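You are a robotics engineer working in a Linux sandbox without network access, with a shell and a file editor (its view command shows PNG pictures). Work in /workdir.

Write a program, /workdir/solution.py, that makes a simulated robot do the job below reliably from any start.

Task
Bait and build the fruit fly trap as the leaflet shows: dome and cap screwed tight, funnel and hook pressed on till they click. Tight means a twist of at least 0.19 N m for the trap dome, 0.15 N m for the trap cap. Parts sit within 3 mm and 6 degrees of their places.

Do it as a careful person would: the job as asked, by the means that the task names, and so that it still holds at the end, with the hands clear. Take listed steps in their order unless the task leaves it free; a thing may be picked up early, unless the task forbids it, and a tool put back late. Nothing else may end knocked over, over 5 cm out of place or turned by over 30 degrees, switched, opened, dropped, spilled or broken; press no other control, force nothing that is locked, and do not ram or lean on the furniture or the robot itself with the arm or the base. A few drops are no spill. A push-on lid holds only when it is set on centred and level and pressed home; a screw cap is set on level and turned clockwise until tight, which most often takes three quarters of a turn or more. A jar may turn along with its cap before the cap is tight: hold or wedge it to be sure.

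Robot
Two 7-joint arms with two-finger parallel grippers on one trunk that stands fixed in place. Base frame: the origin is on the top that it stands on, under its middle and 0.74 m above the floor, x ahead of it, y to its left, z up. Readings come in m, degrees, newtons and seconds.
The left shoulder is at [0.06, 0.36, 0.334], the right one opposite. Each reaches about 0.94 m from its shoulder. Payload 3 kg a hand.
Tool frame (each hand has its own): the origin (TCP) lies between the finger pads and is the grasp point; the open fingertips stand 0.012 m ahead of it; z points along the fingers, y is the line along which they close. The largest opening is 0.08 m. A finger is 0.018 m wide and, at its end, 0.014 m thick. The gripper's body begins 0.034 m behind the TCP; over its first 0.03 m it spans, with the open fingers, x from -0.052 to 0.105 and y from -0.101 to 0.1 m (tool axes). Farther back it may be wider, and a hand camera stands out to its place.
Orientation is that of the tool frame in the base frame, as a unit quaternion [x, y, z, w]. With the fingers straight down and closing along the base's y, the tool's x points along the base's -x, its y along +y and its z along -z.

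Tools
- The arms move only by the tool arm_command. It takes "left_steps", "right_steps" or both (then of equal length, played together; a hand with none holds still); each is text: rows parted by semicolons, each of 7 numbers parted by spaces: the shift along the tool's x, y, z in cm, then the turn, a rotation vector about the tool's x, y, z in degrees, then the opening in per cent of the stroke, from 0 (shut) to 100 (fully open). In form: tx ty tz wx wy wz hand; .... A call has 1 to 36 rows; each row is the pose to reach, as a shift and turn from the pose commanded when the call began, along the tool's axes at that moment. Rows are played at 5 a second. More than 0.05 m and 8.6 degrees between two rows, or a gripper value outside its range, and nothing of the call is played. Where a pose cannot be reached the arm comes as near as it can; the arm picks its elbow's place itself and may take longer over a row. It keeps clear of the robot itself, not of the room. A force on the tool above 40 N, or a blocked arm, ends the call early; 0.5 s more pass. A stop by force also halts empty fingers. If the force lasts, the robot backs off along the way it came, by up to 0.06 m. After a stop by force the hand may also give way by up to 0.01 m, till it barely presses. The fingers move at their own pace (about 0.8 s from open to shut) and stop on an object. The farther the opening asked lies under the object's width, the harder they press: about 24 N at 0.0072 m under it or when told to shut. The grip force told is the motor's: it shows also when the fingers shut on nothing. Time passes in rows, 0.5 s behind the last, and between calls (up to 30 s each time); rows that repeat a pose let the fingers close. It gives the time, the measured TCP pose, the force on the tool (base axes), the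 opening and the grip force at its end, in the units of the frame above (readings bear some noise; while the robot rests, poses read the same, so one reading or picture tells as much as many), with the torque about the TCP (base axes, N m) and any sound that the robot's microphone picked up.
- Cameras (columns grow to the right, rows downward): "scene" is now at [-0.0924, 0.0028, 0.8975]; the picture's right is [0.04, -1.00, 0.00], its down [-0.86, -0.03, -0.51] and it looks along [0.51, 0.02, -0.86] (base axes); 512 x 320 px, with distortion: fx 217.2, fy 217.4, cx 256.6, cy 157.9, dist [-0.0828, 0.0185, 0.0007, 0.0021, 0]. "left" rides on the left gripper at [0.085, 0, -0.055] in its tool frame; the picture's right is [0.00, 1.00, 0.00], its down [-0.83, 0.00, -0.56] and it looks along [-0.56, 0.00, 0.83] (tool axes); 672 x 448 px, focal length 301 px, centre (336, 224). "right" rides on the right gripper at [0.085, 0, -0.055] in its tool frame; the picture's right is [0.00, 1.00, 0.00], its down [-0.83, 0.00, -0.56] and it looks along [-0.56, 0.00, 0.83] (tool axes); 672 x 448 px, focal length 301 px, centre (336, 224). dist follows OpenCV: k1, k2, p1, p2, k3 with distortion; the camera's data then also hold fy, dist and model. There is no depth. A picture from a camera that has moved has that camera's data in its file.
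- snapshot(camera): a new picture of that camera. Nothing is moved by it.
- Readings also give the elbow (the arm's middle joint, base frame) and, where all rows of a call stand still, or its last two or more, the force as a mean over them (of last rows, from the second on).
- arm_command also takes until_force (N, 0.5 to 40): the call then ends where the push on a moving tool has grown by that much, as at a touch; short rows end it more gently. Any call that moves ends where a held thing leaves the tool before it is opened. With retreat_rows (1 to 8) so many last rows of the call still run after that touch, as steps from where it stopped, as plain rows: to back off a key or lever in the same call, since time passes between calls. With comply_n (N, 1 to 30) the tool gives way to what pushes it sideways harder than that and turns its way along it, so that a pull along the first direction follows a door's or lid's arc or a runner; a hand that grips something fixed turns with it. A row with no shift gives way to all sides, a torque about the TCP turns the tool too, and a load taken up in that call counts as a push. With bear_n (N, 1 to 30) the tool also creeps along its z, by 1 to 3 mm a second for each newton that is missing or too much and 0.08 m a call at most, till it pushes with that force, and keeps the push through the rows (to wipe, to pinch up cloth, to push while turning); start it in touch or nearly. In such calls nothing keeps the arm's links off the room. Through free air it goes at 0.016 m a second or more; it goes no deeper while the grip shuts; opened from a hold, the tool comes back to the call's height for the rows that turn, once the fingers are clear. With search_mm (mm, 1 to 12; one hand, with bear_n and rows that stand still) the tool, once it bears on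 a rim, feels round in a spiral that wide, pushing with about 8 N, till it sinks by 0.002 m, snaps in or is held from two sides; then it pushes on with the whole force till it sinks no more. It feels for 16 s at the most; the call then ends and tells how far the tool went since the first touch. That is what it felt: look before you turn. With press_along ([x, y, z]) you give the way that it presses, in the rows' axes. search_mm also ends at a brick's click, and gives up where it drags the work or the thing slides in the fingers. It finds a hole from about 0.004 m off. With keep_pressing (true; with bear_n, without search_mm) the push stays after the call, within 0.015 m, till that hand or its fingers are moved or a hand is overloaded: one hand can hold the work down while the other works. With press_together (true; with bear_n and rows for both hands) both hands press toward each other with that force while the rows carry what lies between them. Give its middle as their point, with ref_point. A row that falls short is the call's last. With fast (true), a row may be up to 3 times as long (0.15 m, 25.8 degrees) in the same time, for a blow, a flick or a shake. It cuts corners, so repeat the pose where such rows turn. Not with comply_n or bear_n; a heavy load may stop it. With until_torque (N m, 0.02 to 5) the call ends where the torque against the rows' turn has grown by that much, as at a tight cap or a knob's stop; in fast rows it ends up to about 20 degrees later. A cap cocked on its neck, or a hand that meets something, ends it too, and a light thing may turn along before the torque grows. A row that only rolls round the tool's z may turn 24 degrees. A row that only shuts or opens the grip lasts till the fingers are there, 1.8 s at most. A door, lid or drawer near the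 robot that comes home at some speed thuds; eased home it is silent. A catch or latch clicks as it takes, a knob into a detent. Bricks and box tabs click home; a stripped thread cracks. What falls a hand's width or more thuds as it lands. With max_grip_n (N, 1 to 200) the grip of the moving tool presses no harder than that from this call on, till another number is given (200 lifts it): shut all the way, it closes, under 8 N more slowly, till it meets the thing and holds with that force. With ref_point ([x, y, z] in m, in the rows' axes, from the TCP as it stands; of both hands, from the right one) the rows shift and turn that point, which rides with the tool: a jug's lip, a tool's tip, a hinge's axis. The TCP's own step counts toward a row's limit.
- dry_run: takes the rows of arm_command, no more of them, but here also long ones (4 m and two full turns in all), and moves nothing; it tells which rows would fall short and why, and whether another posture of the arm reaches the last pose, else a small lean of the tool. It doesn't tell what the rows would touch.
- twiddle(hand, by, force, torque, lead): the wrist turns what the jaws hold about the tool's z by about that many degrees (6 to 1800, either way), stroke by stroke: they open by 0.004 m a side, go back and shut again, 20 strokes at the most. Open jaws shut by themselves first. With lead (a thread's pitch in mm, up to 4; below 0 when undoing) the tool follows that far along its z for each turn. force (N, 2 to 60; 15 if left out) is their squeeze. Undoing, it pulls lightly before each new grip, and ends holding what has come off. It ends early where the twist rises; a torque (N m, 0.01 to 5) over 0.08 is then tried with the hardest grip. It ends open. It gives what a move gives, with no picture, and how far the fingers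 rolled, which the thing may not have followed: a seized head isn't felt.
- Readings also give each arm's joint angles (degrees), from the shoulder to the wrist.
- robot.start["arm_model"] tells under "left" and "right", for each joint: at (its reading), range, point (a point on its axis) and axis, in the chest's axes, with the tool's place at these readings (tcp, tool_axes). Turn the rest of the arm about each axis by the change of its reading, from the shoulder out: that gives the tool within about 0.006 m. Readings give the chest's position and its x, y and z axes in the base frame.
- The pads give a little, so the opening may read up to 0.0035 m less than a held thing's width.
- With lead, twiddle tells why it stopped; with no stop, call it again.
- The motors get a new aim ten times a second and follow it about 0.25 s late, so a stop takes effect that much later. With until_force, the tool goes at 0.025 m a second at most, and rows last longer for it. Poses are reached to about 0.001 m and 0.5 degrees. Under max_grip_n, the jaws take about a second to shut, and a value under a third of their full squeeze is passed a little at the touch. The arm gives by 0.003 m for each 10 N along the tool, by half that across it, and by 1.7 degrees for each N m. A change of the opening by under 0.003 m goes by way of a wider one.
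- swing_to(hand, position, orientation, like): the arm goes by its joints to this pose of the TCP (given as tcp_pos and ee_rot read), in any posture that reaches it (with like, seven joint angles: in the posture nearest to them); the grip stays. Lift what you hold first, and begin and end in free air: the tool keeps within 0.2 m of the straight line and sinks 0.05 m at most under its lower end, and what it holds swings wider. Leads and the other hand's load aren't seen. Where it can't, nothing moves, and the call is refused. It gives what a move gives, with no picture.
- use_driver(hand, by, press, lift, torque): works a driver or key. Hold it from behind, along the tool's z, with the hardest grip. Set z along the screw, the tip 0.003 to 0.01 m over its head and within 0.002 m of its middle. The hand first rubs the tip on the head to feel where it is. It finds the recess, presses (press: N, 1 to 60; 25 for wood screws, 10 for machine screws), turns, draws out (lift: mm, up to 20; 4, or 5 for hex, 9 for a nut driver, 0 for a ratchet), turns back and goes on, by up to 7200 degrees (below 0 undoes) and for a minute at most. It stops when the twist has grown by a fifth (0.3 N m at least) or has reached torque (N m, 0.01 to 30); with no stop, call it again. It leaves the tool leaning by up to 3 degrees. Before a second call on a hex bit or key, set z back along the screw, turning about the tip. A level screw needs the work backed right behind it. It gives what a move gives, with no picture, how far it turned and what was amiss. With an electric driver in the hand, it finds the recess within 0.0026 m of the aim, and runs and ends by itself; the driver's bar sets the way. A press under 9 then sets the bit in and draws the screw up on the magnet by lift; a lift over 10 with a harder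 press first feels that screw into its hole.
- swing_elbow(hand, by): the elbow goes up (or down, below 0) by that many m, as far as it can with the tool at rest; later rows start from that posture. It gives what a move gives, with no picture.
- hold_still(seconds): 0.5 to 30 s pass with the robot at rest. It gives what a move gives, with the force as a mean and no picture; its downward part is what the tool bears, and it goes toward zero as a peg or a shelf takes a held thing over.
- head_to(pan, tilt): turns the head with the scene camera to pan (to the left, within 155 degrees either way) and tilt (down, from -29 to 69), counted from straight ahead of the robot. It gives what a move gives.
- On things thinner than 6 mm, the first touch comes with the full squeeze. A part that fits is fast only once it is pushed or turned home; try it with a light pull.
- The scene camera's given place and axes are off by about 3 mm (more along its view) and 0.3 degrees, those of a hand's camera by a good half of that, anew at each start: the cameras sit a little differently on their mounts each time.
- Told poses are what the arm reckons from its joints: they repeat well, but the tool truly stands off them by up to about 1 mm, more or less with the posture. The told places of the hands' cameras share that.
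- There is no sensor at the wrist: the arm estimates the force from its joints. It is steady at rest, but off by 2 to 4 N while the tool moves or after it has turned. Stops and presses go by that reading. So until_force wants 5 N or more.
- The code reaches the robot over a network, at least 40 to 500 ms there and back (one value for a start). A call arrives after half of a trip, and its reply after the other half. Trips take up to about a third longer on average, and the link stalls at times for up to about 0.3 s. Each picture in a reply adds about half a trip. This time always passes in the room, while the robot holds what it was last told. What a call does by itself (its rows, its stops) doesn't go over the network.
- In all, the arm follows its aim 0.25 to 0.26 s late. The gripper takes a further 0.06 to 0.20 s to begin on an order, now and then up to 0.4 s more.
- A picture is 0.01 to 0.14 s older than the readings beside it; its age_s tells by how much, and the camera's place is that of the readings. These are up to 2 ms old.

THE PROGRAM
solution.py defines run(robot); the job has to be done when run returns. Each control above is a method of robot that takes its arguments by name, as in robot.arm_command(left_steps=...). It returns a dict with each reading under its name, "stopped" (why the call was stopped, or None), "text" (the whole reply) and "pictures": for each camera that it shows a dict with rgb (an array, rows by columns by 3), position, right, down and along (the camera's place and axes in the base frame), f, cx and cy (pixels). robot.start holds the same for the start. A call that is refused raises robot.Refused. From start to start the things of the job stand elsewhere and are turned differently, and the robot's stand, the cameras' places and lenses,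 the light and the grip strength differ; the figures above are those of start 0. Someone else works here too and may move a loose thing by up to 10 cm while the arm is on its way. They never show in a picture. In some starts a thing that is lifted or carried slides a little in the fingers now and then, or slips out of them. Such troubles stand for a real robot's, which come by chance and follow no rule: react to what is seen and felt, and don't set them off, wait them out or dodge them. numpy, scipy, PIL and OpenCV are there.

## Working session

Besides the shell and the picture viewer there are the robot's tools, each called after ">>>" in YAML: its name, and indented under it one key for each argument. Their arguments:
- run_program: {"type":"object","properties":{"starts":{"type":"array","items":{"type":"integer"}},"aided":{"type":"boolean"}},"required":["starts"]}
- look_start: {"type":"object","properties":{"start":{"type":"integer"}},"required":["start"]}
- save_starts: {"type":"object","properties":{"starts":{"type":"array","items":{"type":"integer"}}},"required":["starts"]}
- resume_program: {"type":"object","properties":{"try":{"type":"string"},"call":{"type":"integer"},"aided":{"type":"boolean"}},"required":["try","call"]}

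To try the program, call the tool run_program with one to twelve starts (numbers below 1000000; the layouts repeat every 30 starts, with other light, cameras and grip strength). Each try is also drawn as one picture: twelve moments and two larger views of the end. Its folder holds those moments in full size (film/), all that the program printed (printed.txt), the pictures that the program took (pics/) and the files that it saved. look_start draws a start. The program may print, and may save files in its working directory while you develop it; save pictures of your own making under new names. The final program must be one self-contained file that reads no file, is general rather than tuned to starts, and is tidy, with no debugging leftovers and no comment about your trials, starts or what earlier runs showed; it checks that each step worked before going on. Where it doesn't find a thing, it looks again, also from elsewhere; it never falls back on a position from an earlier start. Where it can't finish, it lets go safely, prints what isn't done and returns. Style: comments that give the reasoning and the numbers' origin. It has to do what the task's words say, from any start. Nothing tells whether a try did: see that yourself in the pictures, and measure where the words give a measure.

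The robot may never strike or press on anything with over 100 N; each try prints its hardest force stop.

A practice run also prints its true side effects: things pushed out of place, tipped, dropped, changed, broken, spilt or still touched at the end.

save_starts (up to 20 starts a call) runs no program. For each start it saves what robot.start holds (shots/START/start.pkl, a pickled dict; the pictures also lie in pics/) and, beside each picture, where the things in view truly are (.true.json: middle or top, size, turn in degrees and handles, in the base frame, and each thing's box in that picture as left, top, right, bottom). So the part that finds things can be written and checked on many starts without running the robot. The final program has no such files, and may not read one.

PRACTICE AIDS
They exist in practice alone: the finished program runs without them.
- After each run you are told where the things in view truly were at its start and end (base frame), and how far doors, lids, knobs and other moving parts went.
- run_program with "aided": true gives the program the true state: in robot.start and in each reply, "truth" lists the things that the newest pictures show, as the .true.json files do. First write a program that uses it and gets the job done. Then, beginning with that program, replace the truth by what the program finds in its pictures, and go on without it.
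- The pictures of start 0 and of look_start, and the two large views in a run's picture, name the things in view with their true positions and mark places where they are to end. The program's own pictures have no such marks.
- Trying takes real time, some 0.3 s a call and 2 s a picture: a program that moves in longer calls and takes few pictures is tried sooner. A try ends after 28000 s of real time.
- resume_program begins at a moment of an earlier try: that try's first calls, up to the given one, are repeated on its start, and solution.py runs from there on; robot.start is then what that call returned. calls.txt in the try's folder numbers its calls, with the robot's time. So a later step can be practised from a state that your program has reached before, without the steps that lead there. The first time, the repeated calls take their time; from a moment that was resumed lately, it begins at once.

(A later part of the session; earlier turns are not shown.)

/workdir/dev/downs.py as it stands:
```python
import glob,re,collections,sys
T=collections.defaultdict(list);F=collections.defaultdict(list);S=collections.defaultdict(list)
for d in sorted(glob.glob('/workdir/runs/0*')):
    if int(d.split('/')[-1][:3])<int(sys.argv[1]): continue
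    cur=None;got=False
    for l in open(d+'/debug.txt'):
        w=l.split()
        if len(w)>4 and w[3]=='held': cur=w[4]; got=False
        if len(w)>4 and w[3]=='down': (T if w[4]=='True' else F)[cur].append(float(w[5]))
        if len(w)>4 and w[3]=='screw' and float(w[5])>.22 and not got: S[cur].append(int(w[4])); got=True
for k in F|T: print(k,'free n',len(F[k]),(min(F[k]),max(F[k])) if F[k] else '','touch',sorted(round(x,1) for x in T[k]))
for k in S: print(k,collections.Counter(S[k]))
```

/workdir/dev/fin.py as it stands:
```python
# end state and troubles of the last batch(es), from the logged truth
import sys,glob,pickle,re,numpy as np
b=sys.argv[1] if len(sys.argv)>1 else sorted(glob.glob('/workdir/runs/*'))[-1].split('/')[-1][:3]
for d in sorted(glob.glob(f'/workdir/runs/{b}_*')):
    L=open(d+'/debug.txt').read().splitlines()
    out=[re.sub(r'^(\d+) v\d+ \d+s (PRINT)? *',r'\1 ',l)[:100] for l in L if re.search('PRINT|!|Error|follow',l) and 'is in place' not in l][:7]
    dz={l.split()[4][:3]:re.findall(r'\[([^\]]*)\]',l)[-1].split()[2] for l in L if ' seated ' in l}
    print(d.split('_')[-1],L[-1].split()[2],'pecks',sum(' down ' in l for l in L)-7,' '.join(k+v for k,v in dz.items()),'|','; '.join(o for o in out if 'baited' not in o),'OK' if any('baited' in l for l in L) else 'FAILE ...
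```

>>> run_program:
  starts: [38,39,40,41,42,43,44,45,46,47,48,49]
  aided: true

```text
start 38: the program ran to its end; ended at 661 s after 357 calls; force stops 0; side effects: none; picture: runs/028_start38/film.png
truly, at the start (base frame, m): yeast tablet middle [0.405, 0.2, 0.017], turned -90.0 degrees; lure basket middle [0.305, -0.11, 0.033], turned -90.0 degrees; lure stick middle [0.405, -0.11, 0.031], turned -90.0 degrees; entry funnel middle [0.305, 0.2, 0.026], turned -90.0 degrees; trap dome middle [0.385, 0.33, 0.052], turned -90.0 degrees; trap cap middle [0.325, -0.21, 0.027], turned -90.0 degrees; hanging hook middle [0.425, -0.23, 0.051], turned -90.0 degrees; fly trap leaflet middle [0.639, -0.022, 0.133], turned -90.0 degrees; orange t-shirt middle [0.643, 0.674, 0.05], its own corners (two of the hem, then the upper outer ends) [[0.74, 0.632, 0.006], [0.709, 0.65, 0.005], [0.74, 0.714, 0.034], [0.739, 0.7, 0.008]], the middle of its top edge [0.587, 0.695, 0.085], 12% lying open
truly, at the end (base frame, m): yeast tablet middle [0.308, 0.04, 0.021], turned -74.0 degrees; entry funnel middle [0.345, 0.04, 0.044], turned -91.0 degrees; trap dome middle [0.345, 0.04, 0.094], turned 0.0 degrees; trap cap middle [0.345, 0.04, 0.147], turned 180.0 degrees; hanging hook middle [0.345, 0.04, 0.197], turned -90.0 degrees; folded orange t-shirt middle [0.343, 0.658, 0.029], turned -89.0 degrees; folded orange t-shirt middle [0.337, 0.663, 0.01], turned -91.0 degrees; orange t-shirt middle [0.643, 0.674, 0.05], its own corners (two of the hem, then the upper outer ends) [[0.74, 0.632, 0.006], [0.709, 0.65, 0.005], [0.74, 0.714, 0.034], [0.739, 0.7, 0.008]], the middle of its top edge [0.587, 0.695, 0.085], 12% lying open; laundry tub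 middle [0.639, 0.68, 0.04], turned -90.0 degrees

start 39: the program ran to its end; ended at 661 s after 353 calls; force stops 0; side effects: none; picture: runs/028_start39/film.png
truly, at the start (base frame, m): lure basket middle [0.305, -0.11, 0.033], turned -90.0 degrees; lure stick middle [0.405, -0.11, 0.031], turned -90.0 degrees; entry funnel middle [0.305, 0.2, 0.026], turned -90.0 degrees; trap dome middle [0.385, 0.33, 0.052], turned -90.0 degrees; trap cap middle [0.325, -0.21, 0.027], turned -90.0 degrees; hanging hook middle [0.425, -0.23, 0.051], turned -90.0 degrees; fly trap leaflet middle [0.648, 0.042, 0.133], turned -90.0 degrees; trap bowl middle [0.345, 0.04, 0.033], turned -90.0 degrees
truly, at the end (base frame, m): yeast tablet middle [0.309, 0.04, 0.021], turned -73.0 degrees; entry funnel middle [0.345, 0.041, 0.044], turned -90.0 degrees; trap dome middle [0.345, 0.041, 0.094], turned -1.0 degrees; trap cap middle [0.345, 0.041, 0.147], turned 179.0 degrees; hanging hook middle [0.345, 0.041, 0.197], turned -91.0 degrees; folded orange t-shirt middle [0.344, 0.658, 0.029], turned -89.0 degrees; folded orange t-shirt middle [0.338, 0.663, 0.01], turned -91.0 degrees; orange t-shirt middle [0.644, 0.674, 0.05], its own corners (two of the hem, then the upper outer ends) [[0.741, 0.631, 0.006], [0.709, 0.649, 0.005], [0.74, 0.714, 0.034], [0.739, 0.7, 0.008]], the middle of its top edge [0.587, 0.694, 0.085], 12% lying open; laundry tub middle [0.639, 0.68, 0.04], turned -90.0 degrees

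start 40: the program ran to its end; ended at 569 s after 340 calls; force stops 0; side effects: none; picture: runs/028_start40/film.png
truly, at the start (base frame, m): yeast tablet middle [0.405, 0.2, 0.017], turned -90.0 degrees; lure basket middle [0.305, -0.11, 0.033], turned -90.0 degrees; lure stick middle [0.405, -0.11, 0.031], turned -90.0 degrees; entry funnel middle [0.305, 0.2, 0.026], turned -90.0 degrees; trap dome middle [0.385, 0.33, 0.052], turned -90.0 degrees; trap cap middle [0.325, -0.21, 0.027], turned -90.0 degrees; hanging hook middle [0.425, -0.23, 0.051], turned -90.0 degrees; fly trap leaflet middle [0.648, 0.002, 0.133], turned -90.0 degrees; trap bowl middle [0.345, 0.04, 0.033], turned -90.0 degrees; fly trap board middle [0.345, 0.04, 0.01], turned -90.0 degrees
truly, at the end (base frame, m): yeast tablet middle [0.31, 0.04, 0.021], turned -71.0 degrees; entry funnel middle [0.345, 0.041, 0.044], turned -91.0 degrees; trap dome middle [0.345, 0.041, 0.094], turned 0.0 degrees; trap cap middle [0.345, 0.041, 0.147], turned -179.0 degrees; hanging hook middle [0.345, 0.041, 0.197], turned -91.0 degrees; folded orange t-shirt middle [0.343, 0.658, 0.029], turned -89.0 degrees; folded orange t-shirt middle [0.337, 0.663, 0.01], turned -91.0 degrees; orange t-shirt middle [0.643, 0.674, 0.05], its own corners (two of the hem, then the upper outer ends) [[0.74, 0.632, 0.006], [0.709, 0.65, 0.005], [0.74, 0.714, 0.034], [0.739, 0.7, 0.008]], the middle of its top edge [0.587, 0.695, 0.085], 12% lying open; laundry tub middle [0.639, 0.68, 0.04], turned -90.0 degrees

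start 41: the program ran to its end; ended at 682 s after 378 calls; force stops 12, the hardest at 40 N; side effects: trap cap is still touched; picture: runs/028_start41/film.png
truly, at the start (base frame, m): yeast tablet middle [0.405, 0.2, 0.017], turned -90.0 degrees; lure basket middle [0.305, -0.11, 0.033], turned -90.0 degrees; lure stick middle [0.405, -0.11, 0.031], turned -90.0 degrees; entry funnel middle [0.305, 0.2, 0.026], turned -90.0 degrees; trap dome middle [0.385, 0.33, 0.052], turned -90.0 degrees; trap cap middle [0.325, -0.21, 0.027], turned -90.0 degrees; hanging hook middle [0.425, -0.23, 0.051], turned -90.0 degrees; fly trap leaflet middle [0.643, 0.043, 0.133], turned -91.0 degrees; trap bowl middle [0.345, 0.04, 0.033], turned -90.0 degrees; fly trap board middle [0.345, 0.04, 0.01], turned -90.0 degrees
truly, at the end (base frame, m): yeast tablet middle [0.389, 0.654, 0.224], turned 59.0 degrees; lure basket middle [0.381, 0.68, 0.331], turned 44.0 degrees; lure stick middle [0.382, 0.68, 0.332], turned 34.0 degrees; entry funnel middle [0.367, 0.679, 0.251], turned 45.0 degrees; trap dome middle [0.376, 0.68, 0.301], turned 134.0 degrees; trap cap middle [0.385, 0.68, 0.353], turned -49.0 degrees; hanging hook middle [0.425, -0.23, 0.051], turned -90.0 degrees; trap bowl middle [0.365, 0.679, 0.24], turned 44.0 degrees; folded orange t-shirt middle [0.343, 0.658, 0.029], turned -89.0 degrees; folded orange t-shirt middle [0.337, 0.663, 0.01], turned -91.0 degrees; orange t-shirt middle [0.643, 0.674, 0.05], its own corners (two of the hem, then the upper outer ends) [[0.74, 0.632, 0.006], [0.709, 0.65, 0.005], [0.74, 0.714, 0.034], [0.739, 0.7, 0.008]], the middle of its top edge [0.587, 0.695, 0.085], 12% lying open; laundry tub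 middle [0.639, 0.68, 0.04], turned -90.0 degrees

start 42: the program ran to its end; ended at 803 s after 491 calls; force stops 11, the hardest at 41 N; side effects: trap cap is still touched; picture: runs/028_start42/film.png
truly, at the start (base frame, m): lure basket middle [0.305, -0.11, 0.033], turned -90.0 degrees; lure stick middle [0.405, -0.11, 0.031], turned -90.0 degrees; entry funnel middle [0.305, 0.2, 0.026], turned -90.0 degrees; trap dome middle [0.385, 0.33, 0.052], turned -90.0 degrees; trap cap middle [0.325, -0.21, 0.027], turned -90.0 degrees; hanging hook middle [0.425, -0.23, 0.051], turned -90.0 degrees; fly trap leaflet middle [0.639, 0.032, 0.133], turned -91.0 degrees; trap bowl middle [0.345, 0.04, 0.033], turned -90.0 degrees; fly trap board middle [0.345, 0.04, 0.01], turned -90.0 degrees; orange t-shirt middle [0.643, 0.674, 0.05], its own corners (two of the hem, then the upper outer ends) [[0.74, 0.632, 0.006], [0.709, 0.65, 0.005], [0.74, 0.714, 0.034], [0.739, 0.7, 0.008]], the middle of its top edge [0.587, 0.695, 0.085], 12% lying open
truly, at the end (base frame, m): yeast tablet middle [0.348, 0.668, 0.229], turned -66.0 degrees; lure basket middle [0.385, 0.68, 0.333], turned -72.0 degrees; lure stick middle [0.387, 0.68, 0.334], turned -75.0 degrees; entry funnel middle [0.384, 0.68, 0.251], turned -72.0 degrees; trap dome middle [0.385, 0.68, 0.302], turned 18.0 degrees; trap cap middle [0.386, 0.679, 0.355], turned -165.0 degrees; hanging hook middle [0.425, -0.23, 0.051], turned -90.0 degrees; trap bowl middle [0.384, 0.68, 0.24], turned -72.0 degrees; folded orange t-shirt middle [0.343, 0.658, 0.029], turned -89.0 degrees; folded orange t-shirt middle [0.337, 0.663, 0.01], turned -91.0 degrees; orange t-shirt middle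 [0.643, 0.674, 0.05], its own corners (two of the hem, then the upper outer ends) [[0.74, 0.632, 0.006], [0.709, 0.65, 0.005], [0.74, 0.714, 0.034], [0.739, 0.7, 0.008]], the middle of its top edge [0.587, 0.695, 0.085], 12% lying open; laundry tub middle [0.639, 0.68, 0.04], turned -90.0 degrees

start 43: the program ran to its end; ended at 704 s after 345 calls; force stops 0; side effects: none; picture: runs/028_start43/film.png
truly, at the start (base frame, m): lure basket middle [0.305, -0.11, 0.033], turned -90.0 degrees; lure stick middle [0.405, -0.11, 0.031], turned -90.0 degrees; entry funnel middle [0.305, 0.2, 0.026], turned -90.0 degrees; trap dome middle [0.385, 0.33, 0.052], turned -90.0 degrees; trap cap middle [0.325, -0.21, 0.027], turned -90.0 degrees; hanging hook middle [0.425, -0.23, 0.051], turned -90.0 degrees; fly trap leaflet middle [0.639, 0.038, 0.133], turned -90.0 degrees; trap bowl middle [0.345, 0.04, 0.033], turned -90.0 degrees; fly trap board middle [0.345, 0.04, 0.01], turned -90.0 degrees
truly, at the end (base frame, m): yeast tablet middle [0.311, 0.041, 0.021], turned -75.0 degrees; entry funnel middle [0.345, 0.041, 0.044], turned -91.0 degrees; trap dome middle [0.345, 0.041, 0.094], turned 0.0 degrees; trap cap middle [0.345, 0.041, 0.147], turned 179.0 degrees; hanging hook middle [0.345, 0.041, 0.197], turned -91.0 degrees; folded orange t-shirt middle [0.344, 0.658, 0.029], turned -89.0 degrees; folded orange t-shirt middle [0.338, 0.663, 0.01], turned -91.0 degrees; orange t-shirt middle [0.644, 0.674, 0.05], its own corners (two of the hem, then the upper outer ends) [[0.741, 0.631, 0.006], [0.709, 0.649, 0.005], [0.74, 0.714, 0.034], [0.739, 0.7, 0.008]], the middle of its top edge [0.587, 0.694, 0.085], 12% lying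 open; laundry tub middle [0.639, 0.68, 0.04], turned -90.0 degrees

start 44: the program ran to its end; ended at 646 s after 341 calls; force stops 0; side effects: none; picture: runs/028_start44/film.png
truly, at the start (base frame, m): yeast tablet middle [0.405, 0.2, 0.017], turned -90.0 degrees; lure basket middle [0.305, -0.11, 0.033], turned -90.0 degrees; lure stick middle [0.405, -0.11, 0.031], turned -90.0 degrees; entry funnel middle [0.305, 0.2, 0.026], turned -90.0 degrees; trap dome middle [0.385, 0.33, 0.052], turned -90.0 degrees; trap cap middle [0.325, -0.21, 0.027], turned -90.0 degrees; hanging hook middle [0.425, -0.23, 0.051], turned -90.0 degrees; fly trap leaflet middle [0.642, -0.051, 0.133], turned -90.0 degrees; trap bowl middle [0.345, 0.04, 0.033], turned -90.0 degrees; fly trap board middle [0.345, 0.04, 0.01], turned -90.0 degrees; orange t-shirt middle [0.643, 0.674, 0.05], its own corners (two of the hem, then the upper outer ends) [[0.74, 0.632, 0.006], [0.709, 0.65, 0.005], [0.74, 0.714, 0.034], [0.739, 0.7, 0.008]], the middle of its top edge [0.587, 0.695, 0.085], 12% lying open; folded orange t-shirt middle [0.343, 0.658, 0.029], turned -89.0 degrees
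truly, at the end (base frame, m): yeast tablet middle [0.31, 0.04, 0.021], turned -73.0 degrees; entry funnel middle [0.345, 0.04, 0.044], turned -91.0 degrees; trap dome middle [0.345, 0.04, 0.094], turned -1.0 degrees; trap cap middle [0.345, 0.04, 0.147], turned -180.0 degrees; hanging hook middle [0.345, 0.04, 0.197], turned -90.0 degrees; folded orange t-shirt middle [0.343, 0.658, 0.029], turned -89.0 degrees; folded orange t-shirt middle [0.337, 0.663, 0.01], turned -91.0 degrees; orange t-shirt middle [0.643, 0.674, 0.05], its own corners (two of the hem, then the upper outer ends) [[0.74, 0.632, 0.006], [0.709, 0.65, 0.005], [0.74, 0.714, 0.034], [0.739, 0.7, 0.008]], the middle of its top edge [0.587, 0.695, 0.085], 12% lying open; laundry tub middle [0.639, 0.68, 0.04], turned -90.0 degrees

start 45: the program ran to its end; ended at 608 s after 348 calls; force stops 0; side effects: none; picture: runs/028_start45/film.png
truly, at the start (base frame, m): yeast tablet middle [0.405, 0.2, 0.017], turned -90.0 degrees; lure basket middle [0.305, -0.11, 0.033], turned -90.0 degrees; lure stick middle [0.405, -0.11, 0.031], turned -90.0 degrees; entry funnel middle [0.305, 0.2, 0.026], turned -90.0 degrees; trap dome middle [0.385, 0.33, 0.052], turned -90.0 degrees; trap cap middle [0.325, -0.21, 0.027], turned -90.0 degrees; hanging hook middle [0.425, -0.23, 0.051], turned -90.0 degrees; fly trap leaflet middle [0.645, 0.043, 0.133], turned -90.0 degrees; trap bowl middle [0.345, 0.04, 0.033], turned -90.0 degrees; fly trap board middle [0.345, 0.04, 0.01], turned -90.0 degrees
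truly, at the end (base frame, m): yeast tablet middle [0.309, 0.04, 0.021], turned -74.0 degrees; entry funnel middle [0.345, 0.04, 0.044], turned -90.0 degrees; trap dome middle [0.345, 0.04, 0.094], turned -1.0 degrees; trap cap middle [0.345, 0.04, 0.147], turned 177.0 degrees; hanging hook middle [0.345, 0.04, 0.197], turned -89.0 degrees; folded orange t-shirt middle [0.344, 0.658, 0.029], turned -89.0 degrees; folded orange t-shirt middle [0.338, 0.663, 0.01], turned -91.0 degrees; orange t-shirt middle [0.644, 0.674, 0.05], its own corners (two of the hem, then the upper outer ends) [[0.741, 0.631, 0.006], [0.709, 0.649, 0.005], [0.74, 0.714, 0.034], [0.739, 0.7, 0.008]], the middle of its top edge [0.587, 0.694, 0.085], 12% lying open; laundry tub middle [0.639, 0.68, 0.04], turned -90.0 degrees

start 46: the program ran to its end; ended at 764 s after 428 calls; force stops 0; side effects: none; picture: runs/028_start46/film.png
truly, at the start (base frame, m): lure basket middle [0.305, -0.11, 0.033], turned -90.0 degrees; lure stick middle [0.405, -0.11, 0.031], turned -90.0 degrees; entry funnel middle [0.305, 0.2, 0.026], turned -90.0 degrees; trap dome middle [0.385, 0.33, 0.052], turned -90.0 degrees; trap cap middle [0.325, -0.21, 0.027], turned -90.0 degrees; hanging hook middle [0.425, -0.23, 0.051], turned -90.0 degrees; fly trap leaflet middle [0.644, 0.045, 0.133], turned -92.0 degrees; orange t-shirt middle [0.643, 0.674, 0.05], its own corners (two of the hem, then the upper outer ends) [[0.74, 0.632, 0.006], [0.709, 0.65, 0.005], [0.74, 0.714, 0.034], [0.739, 0.7, 0.008]], the middle of its top edge [0.587, 0.695, 0.085], 12% lying open; laundry tub middle [0.639, 0.68, 0.04], turned -90.0 degrees; trap bowl middle [0.345, 0.04, 0.033], turned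 -90.0 degrees
truly, at the end (base frame, m): yeast tablet middle [0.309, 0.039, 0.021], turned -34.0 degrees; entry funnel middle [0.345, 0.041, 0.044], turned -90.0 degrees; trap dome middle [0.345, 0.041, 0.094], turned 0.0 degrees; trap cap middle [0.345, 0.041, 0.147], turned 180.0 degrees; hanging hook middle [0.345, 0.041, 0.197], turned -90.0 degrees; folded orange t-shirt middle [0.343, 0.658, 0.029], turned -89.0 degrees; folded orange t-shirt middle [0.337, 0.663, 0.01], turned -91.0 degrees; orange t-shirt middle [0.643, 0.674, 0.05], its own corners (two of the hem, then the upper outer ends) [[0.74, 0.632, 0.006], [0.709, 0.65, 0.005], [0.74, 0.714, 0.034], [0.739, 0.7, 0.008]], the middle of its top edge [0.587, 0.695, 0.085], 12% lying open; laundry tub middle [0.639, 0.68, 0.04], turned -90.0 degrees

start 47: the program ran to its end; ended at 597 s after 344 calls; force stops 0; side effects: none; picture: runs/028_start47/film.png
truly, at the start (base frame, m): lure basket middle [0.305, -0.11, 0.033], turned -90.0 degrees; lure stick middle [0.405, -0.11, 0.031], turned -90.0 degrees; entry funnel middle [0.305, 0.2, 0.026], turned -90.0 degrees; trap dome middle [0.385, 0.33, 0.052], turned -90.0 degrees; trap cap middle [0.325, -0.21, 0.027], turned -90.0 degrees; hanging hook middle [0.425, -0.23, 0.051], turned -90.0 degrees; fly trap leaflet middle [0.641, 0.006, 0.133], turned -88.0 degrees; orange t-shirt middle [0.643, 0.674, 0.05], its own corners (two of the hem, then the upper outer ends) [[0.74, 0.632, 0.006], [0.709, 0.65, 0.005], [0.74, 0.714, 0.034], [0.739, 0.7, 0.008]], the middle of its top edge [0.587, 0.695, 0.085], 12% lying open
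truly, at the end (base frame, m): yeast tablet middle [0.308, 0.041, 0.021], turned -75.0 degrees; entry funnel middle [0.345, 0.041, 0.044], turned -91.0 degrees; trap dome middle [0.345, 0.041, 0.094], turned 0.0 degrees; trap cap middle [0.345, 0.041, 0.147], turned 178.0 degrees; hanging hook middle [0.345, 0.041, 0.197], turned -91.0 degrees; folded orange t-shirt middle [0.343, 0.658, 0.029], turned -89.0 degrees; folded orange t-shirt middle [0.337, 0.663, 0.01], turned -91.0 degrees; orange t-shirt middle [0.643, 0.674, 0.05], its own corners (two of the hem, then the upper outer ends) [[0.74, 0.632, 0.006], [0.709, 0.65, 0.005], [0.74, 0.714, 0.034], [0.739, 0.7, 0.008]], the middle of its top edge [0.587, 0.695, 0.085], 12% lying open; laundry tub middle [0.639, 0.68, 0.04], turned -90.0 degrees

start 48: the program ran to its end; ended at 608 s after 354 calls; force stops 0; side effects: none; picture: runs/028_start48/film.png
truly, at the start (base frame, m): yeast tablet middle [0.405, 0.2, 0.017], turned -90.0 degrees; lure basket middle [0.305, -0.11, 0.033], turned -90.0 degrees; lure stick middle [0.405, -0.11, 0.031], turned -90.0 degrees; entry funnel middle [0.305, 0.2, 0.026], turned -90.0 degrees; trap dome middle [0.385, 0.33, 0.052], turned -90.0 degrees; trap cap middle [0.325, -0.21, 0.027], turned -90.0 degrees; hanging hook middle [0.425, -0.23, 0.051], turned -90.0 degrees; fly trap leaflet middle [0.644, 0.051, 0.133], turned -91.0 degrees; trap bowl middle [0.345, 0.04, 0.033], turned -90.0 degrees; fly trap board middle [0.345, 0.04, 0.01], turned -90.0 degrees
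truly, at the end (base frame, m): yeast tablet middle [0.309, 0.041, 0.021], turned -74.0 degrees; entry funnel middle [0.345, 0.041, 0.044], turned -90.0 degrees; trap dome middle [0.345, 0.041, 0.094], turned -1.0 degrees; trap cap middle [0.345, 0.041, 0.147], turned 180.0 degrees; hanging hook middle [0.345, 0.041, 0.197], turned -90.0 degrees; folded orange t-shirt middle [0.343, 0.658, 0.029], turned -89.0 degrees; folded orange t-shirt middle [0.337, 0.663, 0.01], turned -91.0 degrees; orange t-shirt middle [0.643, 0.674, 0.05], its own corners (two of the hem, then the upper outer ends) [[0.74, 0.632, 0.006], [0.709, 0.65, 0.005], [0.74, 0.714, 0.034], [0.739, 0.7, 0.008]], the middle of its top edge [0.587, 0.695, 0.085], 12% lying open; laundry tub middle [0.639, 0.68, 0.04], turned -90.0 degrees

start 49: the program ran to its end; ended at 696 s after 390 calls; force stops 0; side effects: none; picture: runs/028_start49/film.png
truly, at the start (base frame, m): yeast tablet middle [0.405, 0.2, 0.017], turned -90.0 degrees; lure basket middle [0.305, -0.11, 0.033], turned -90.0 degrees; lure stick middle [0.405, -0.11, 0.031], turned -90.0 degrees; entry funnel middle [0.305, 0.2, 0.026], turned -90.0 degrees; trap dome middle [0.385, 0.33, 0.052], turned -90.0 degrees; trap cap middle [0.325, -0.21, 0.027], turned -90.0 degrees; hanging hook middle [0.425, -0.23, 0.051], turned -90.0 degrees; fly trap leaflet middle [0.64, 0.009, 0.133], turned -91.0 degrees; orange t-shirt middle [0.644, 0.674, 0.05], its own corners (two of the hem, then the upper outer ends) [[0.741, 0.631, 0.006], [0.709, 0.649, 0.005], [0.74, 0.714, 0.034], [0.739, 0.7, 0.008]], the middle of its top edge [0.587, 0.694, 0.085], 12% lying open; laundry tub middle [0.639, 0.68, 0.04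], turned -90.0 degrees; folded orange t-shirt middle [0.344, 0.658, 0.029], turned -89.0 degrees; trap bowl middle [0.345, 0.04, 0.033], turned -90.0 degrees
truly, at the end (base frame, m): yeast tablet middle [0.309, 0.041, 0.021], turned -74.0 degrees; entry funnel middle [0.345, 0.041, 0.044], turned -91.0 degrees; trap dome middle [0.345, 0.041, 0.094], turned 0.0 degrees; trap cap middle [0.345, 0.041, 0.147], turned 177.0 degrees; hanging hook middle [0.345, 0.041, 0.197], turned -91.0 degrees; folded orange t-shirt middle [0.344, 0.658, 0.029], turned -89.0 degrees; folded orange t-shirt middle [0.338, 0.663, 0.01], turned -91.0 degrees; orange t-shirt middle [0.644, 0.674, 0.05], its own corners (two of the hem, then the upper outer ends) [[0.741, 0.631, 0.006], [0.709, 0.649, 0.005], [0.74, 0.714, 0.034], [0.739, 0.7, 0.008]], the middle of its top edge [0.587, 0.694, 0.085], 12% lying open; laundry tub middle [0.639, 0.68, 0.04], turned -90.0 degrees
```

```bash
cd /workdir && python dev/fin.py; python dev/downs.py 28
```

```text
start38 657s pecks 0 fun0.9 tab-0.3 dom0.4 bas0.3 sti1. cap0.1 hoo0.8 |  OK
start39 656s pecks 0 fun0.1 tab0.1 dom0.7 bas1. sti0.7 cap0.5 hoo1.2 |  OK
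start40 564s pecks 0 fun-0.4 tab0.1 dom0.2 bas0.7 sti0.9 cap0.5 hoo1. |  OK
start41 673s pecks 0 fun0. tab0.3 dom-0. bas0.5 sti0.7 cap7.1 | 286 The cap: it is not seen down in its place.; 321 ! ['stopped in row 16 (left hand): the force on the tool passed its limit at 40 N (the readings ; 321 The cap: the left arm stopped: stopped in row 16 (left hand): the force on the tool passed its l; 326 ! ['stopped in row 6 (left hand): the force on the tool passed its limit at 40 N (the readings a; 326 The cap: the left arm stopped: stopped in row 6 (left hand): the force on the tool passed its li; 331 ! ['stopped in row 6 (left hand): the force on the tool passed its limit at 40 N (the readings a; 331 The cap: the left arm stopped: stopped in row 6 (left hand): the force on the tool passed its li FAILED
start42 794s pecks 17 fun0.2 tab-0.2 dom0.2 bas0.3 sti0.7 cap7.6 | 309 The cap: it is not seen down in its place.; 434 The cap: it does not go in.; 439 ! ['stopped in row 16 (left hand): the force on the tool passed its limit at 40 N (the readings ; 439 The cap: the left arm stopped: stopped in row 16 (left hand): the force on the tool passed its l; 444 ! ['stopped in row 8 (left hand): the force on the tool passed its limit at 41 N (the readings a; 444 The cap: the left arm stopped: stopped in row 8 (left hand): the force on the tool passed its li; 449 ! ['stopped in row 5 (left hand): the force on the tool passed its limit at 40 N (the readings a FAILED
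start43 699s pecks 0 fun-0.1 tab-0.6 dom0.3 bas0.7 sti1.1 cap0.5 hoo0.5 |  OK
start44 641s pecks 0 fun0.5 tab-0.5 dom0.1 bas0.4 sti0.7 cap0.1 hoo1. |  OK
start45 602s pecks 0 fun0.6 tab1. dom0.1 bas0.8 sti0.6 cap0.8 hoo1.2 |  OK
start46 759s pecks 1 fun0.8 tab1.1 dom0. bas0.6 sti0.7 cap0.8 hoo-0.1 | 52 The tablet: it is not where it was.; 320 The cap: it is not seen down in its place. OK
start47 593s pecks 0 fun-0.1 tab-0.4 dom0. bas0.9 sti0.8 cap0.7 hoo0.7 |  OK
start48 603s pecks 0 fun-0.2 tab1.7 dom-0. bas-0.2 sti-0.1 cap0.1 hoo0.1 |  OK
start49 690s pecks 0 fun-2.8 tab-0.3 dom-0. bas-0.5 sti0.5 cap-0.2 hoo0.1 | 23 follow tablet 0.25 [402.8 199.1   8. ] ERR[-2.2 -0.9  0. ]; 56 The tablet: it is not where it was. OK
funnel free n 12 (17.6, 18.7) touch []
tablet free n 12 (6.64, 7.88) touch []
dome free n 10 (45.1, 45.8) touch [45.1, 45.3]
basket free n 12 (92.48, 93.7) touch []
stick free n 12 (110.0, 111.5) touch []
cap free n 12 (123.83, 124.96) touch [129.5, 129.7, 129.7, 129.9, 130.5, 131.6, 131.7, 132.2, 133.0, 133.0, 133.2, 133.3, 133.3, 133.9, 134.0, 134.0, 134.1]
hook free n 10 (147.8, 149.1) touch []
dome Counter({285: 7, 335: 4, 190: 1})
cap Counter({475: 11, 675: 1})
```

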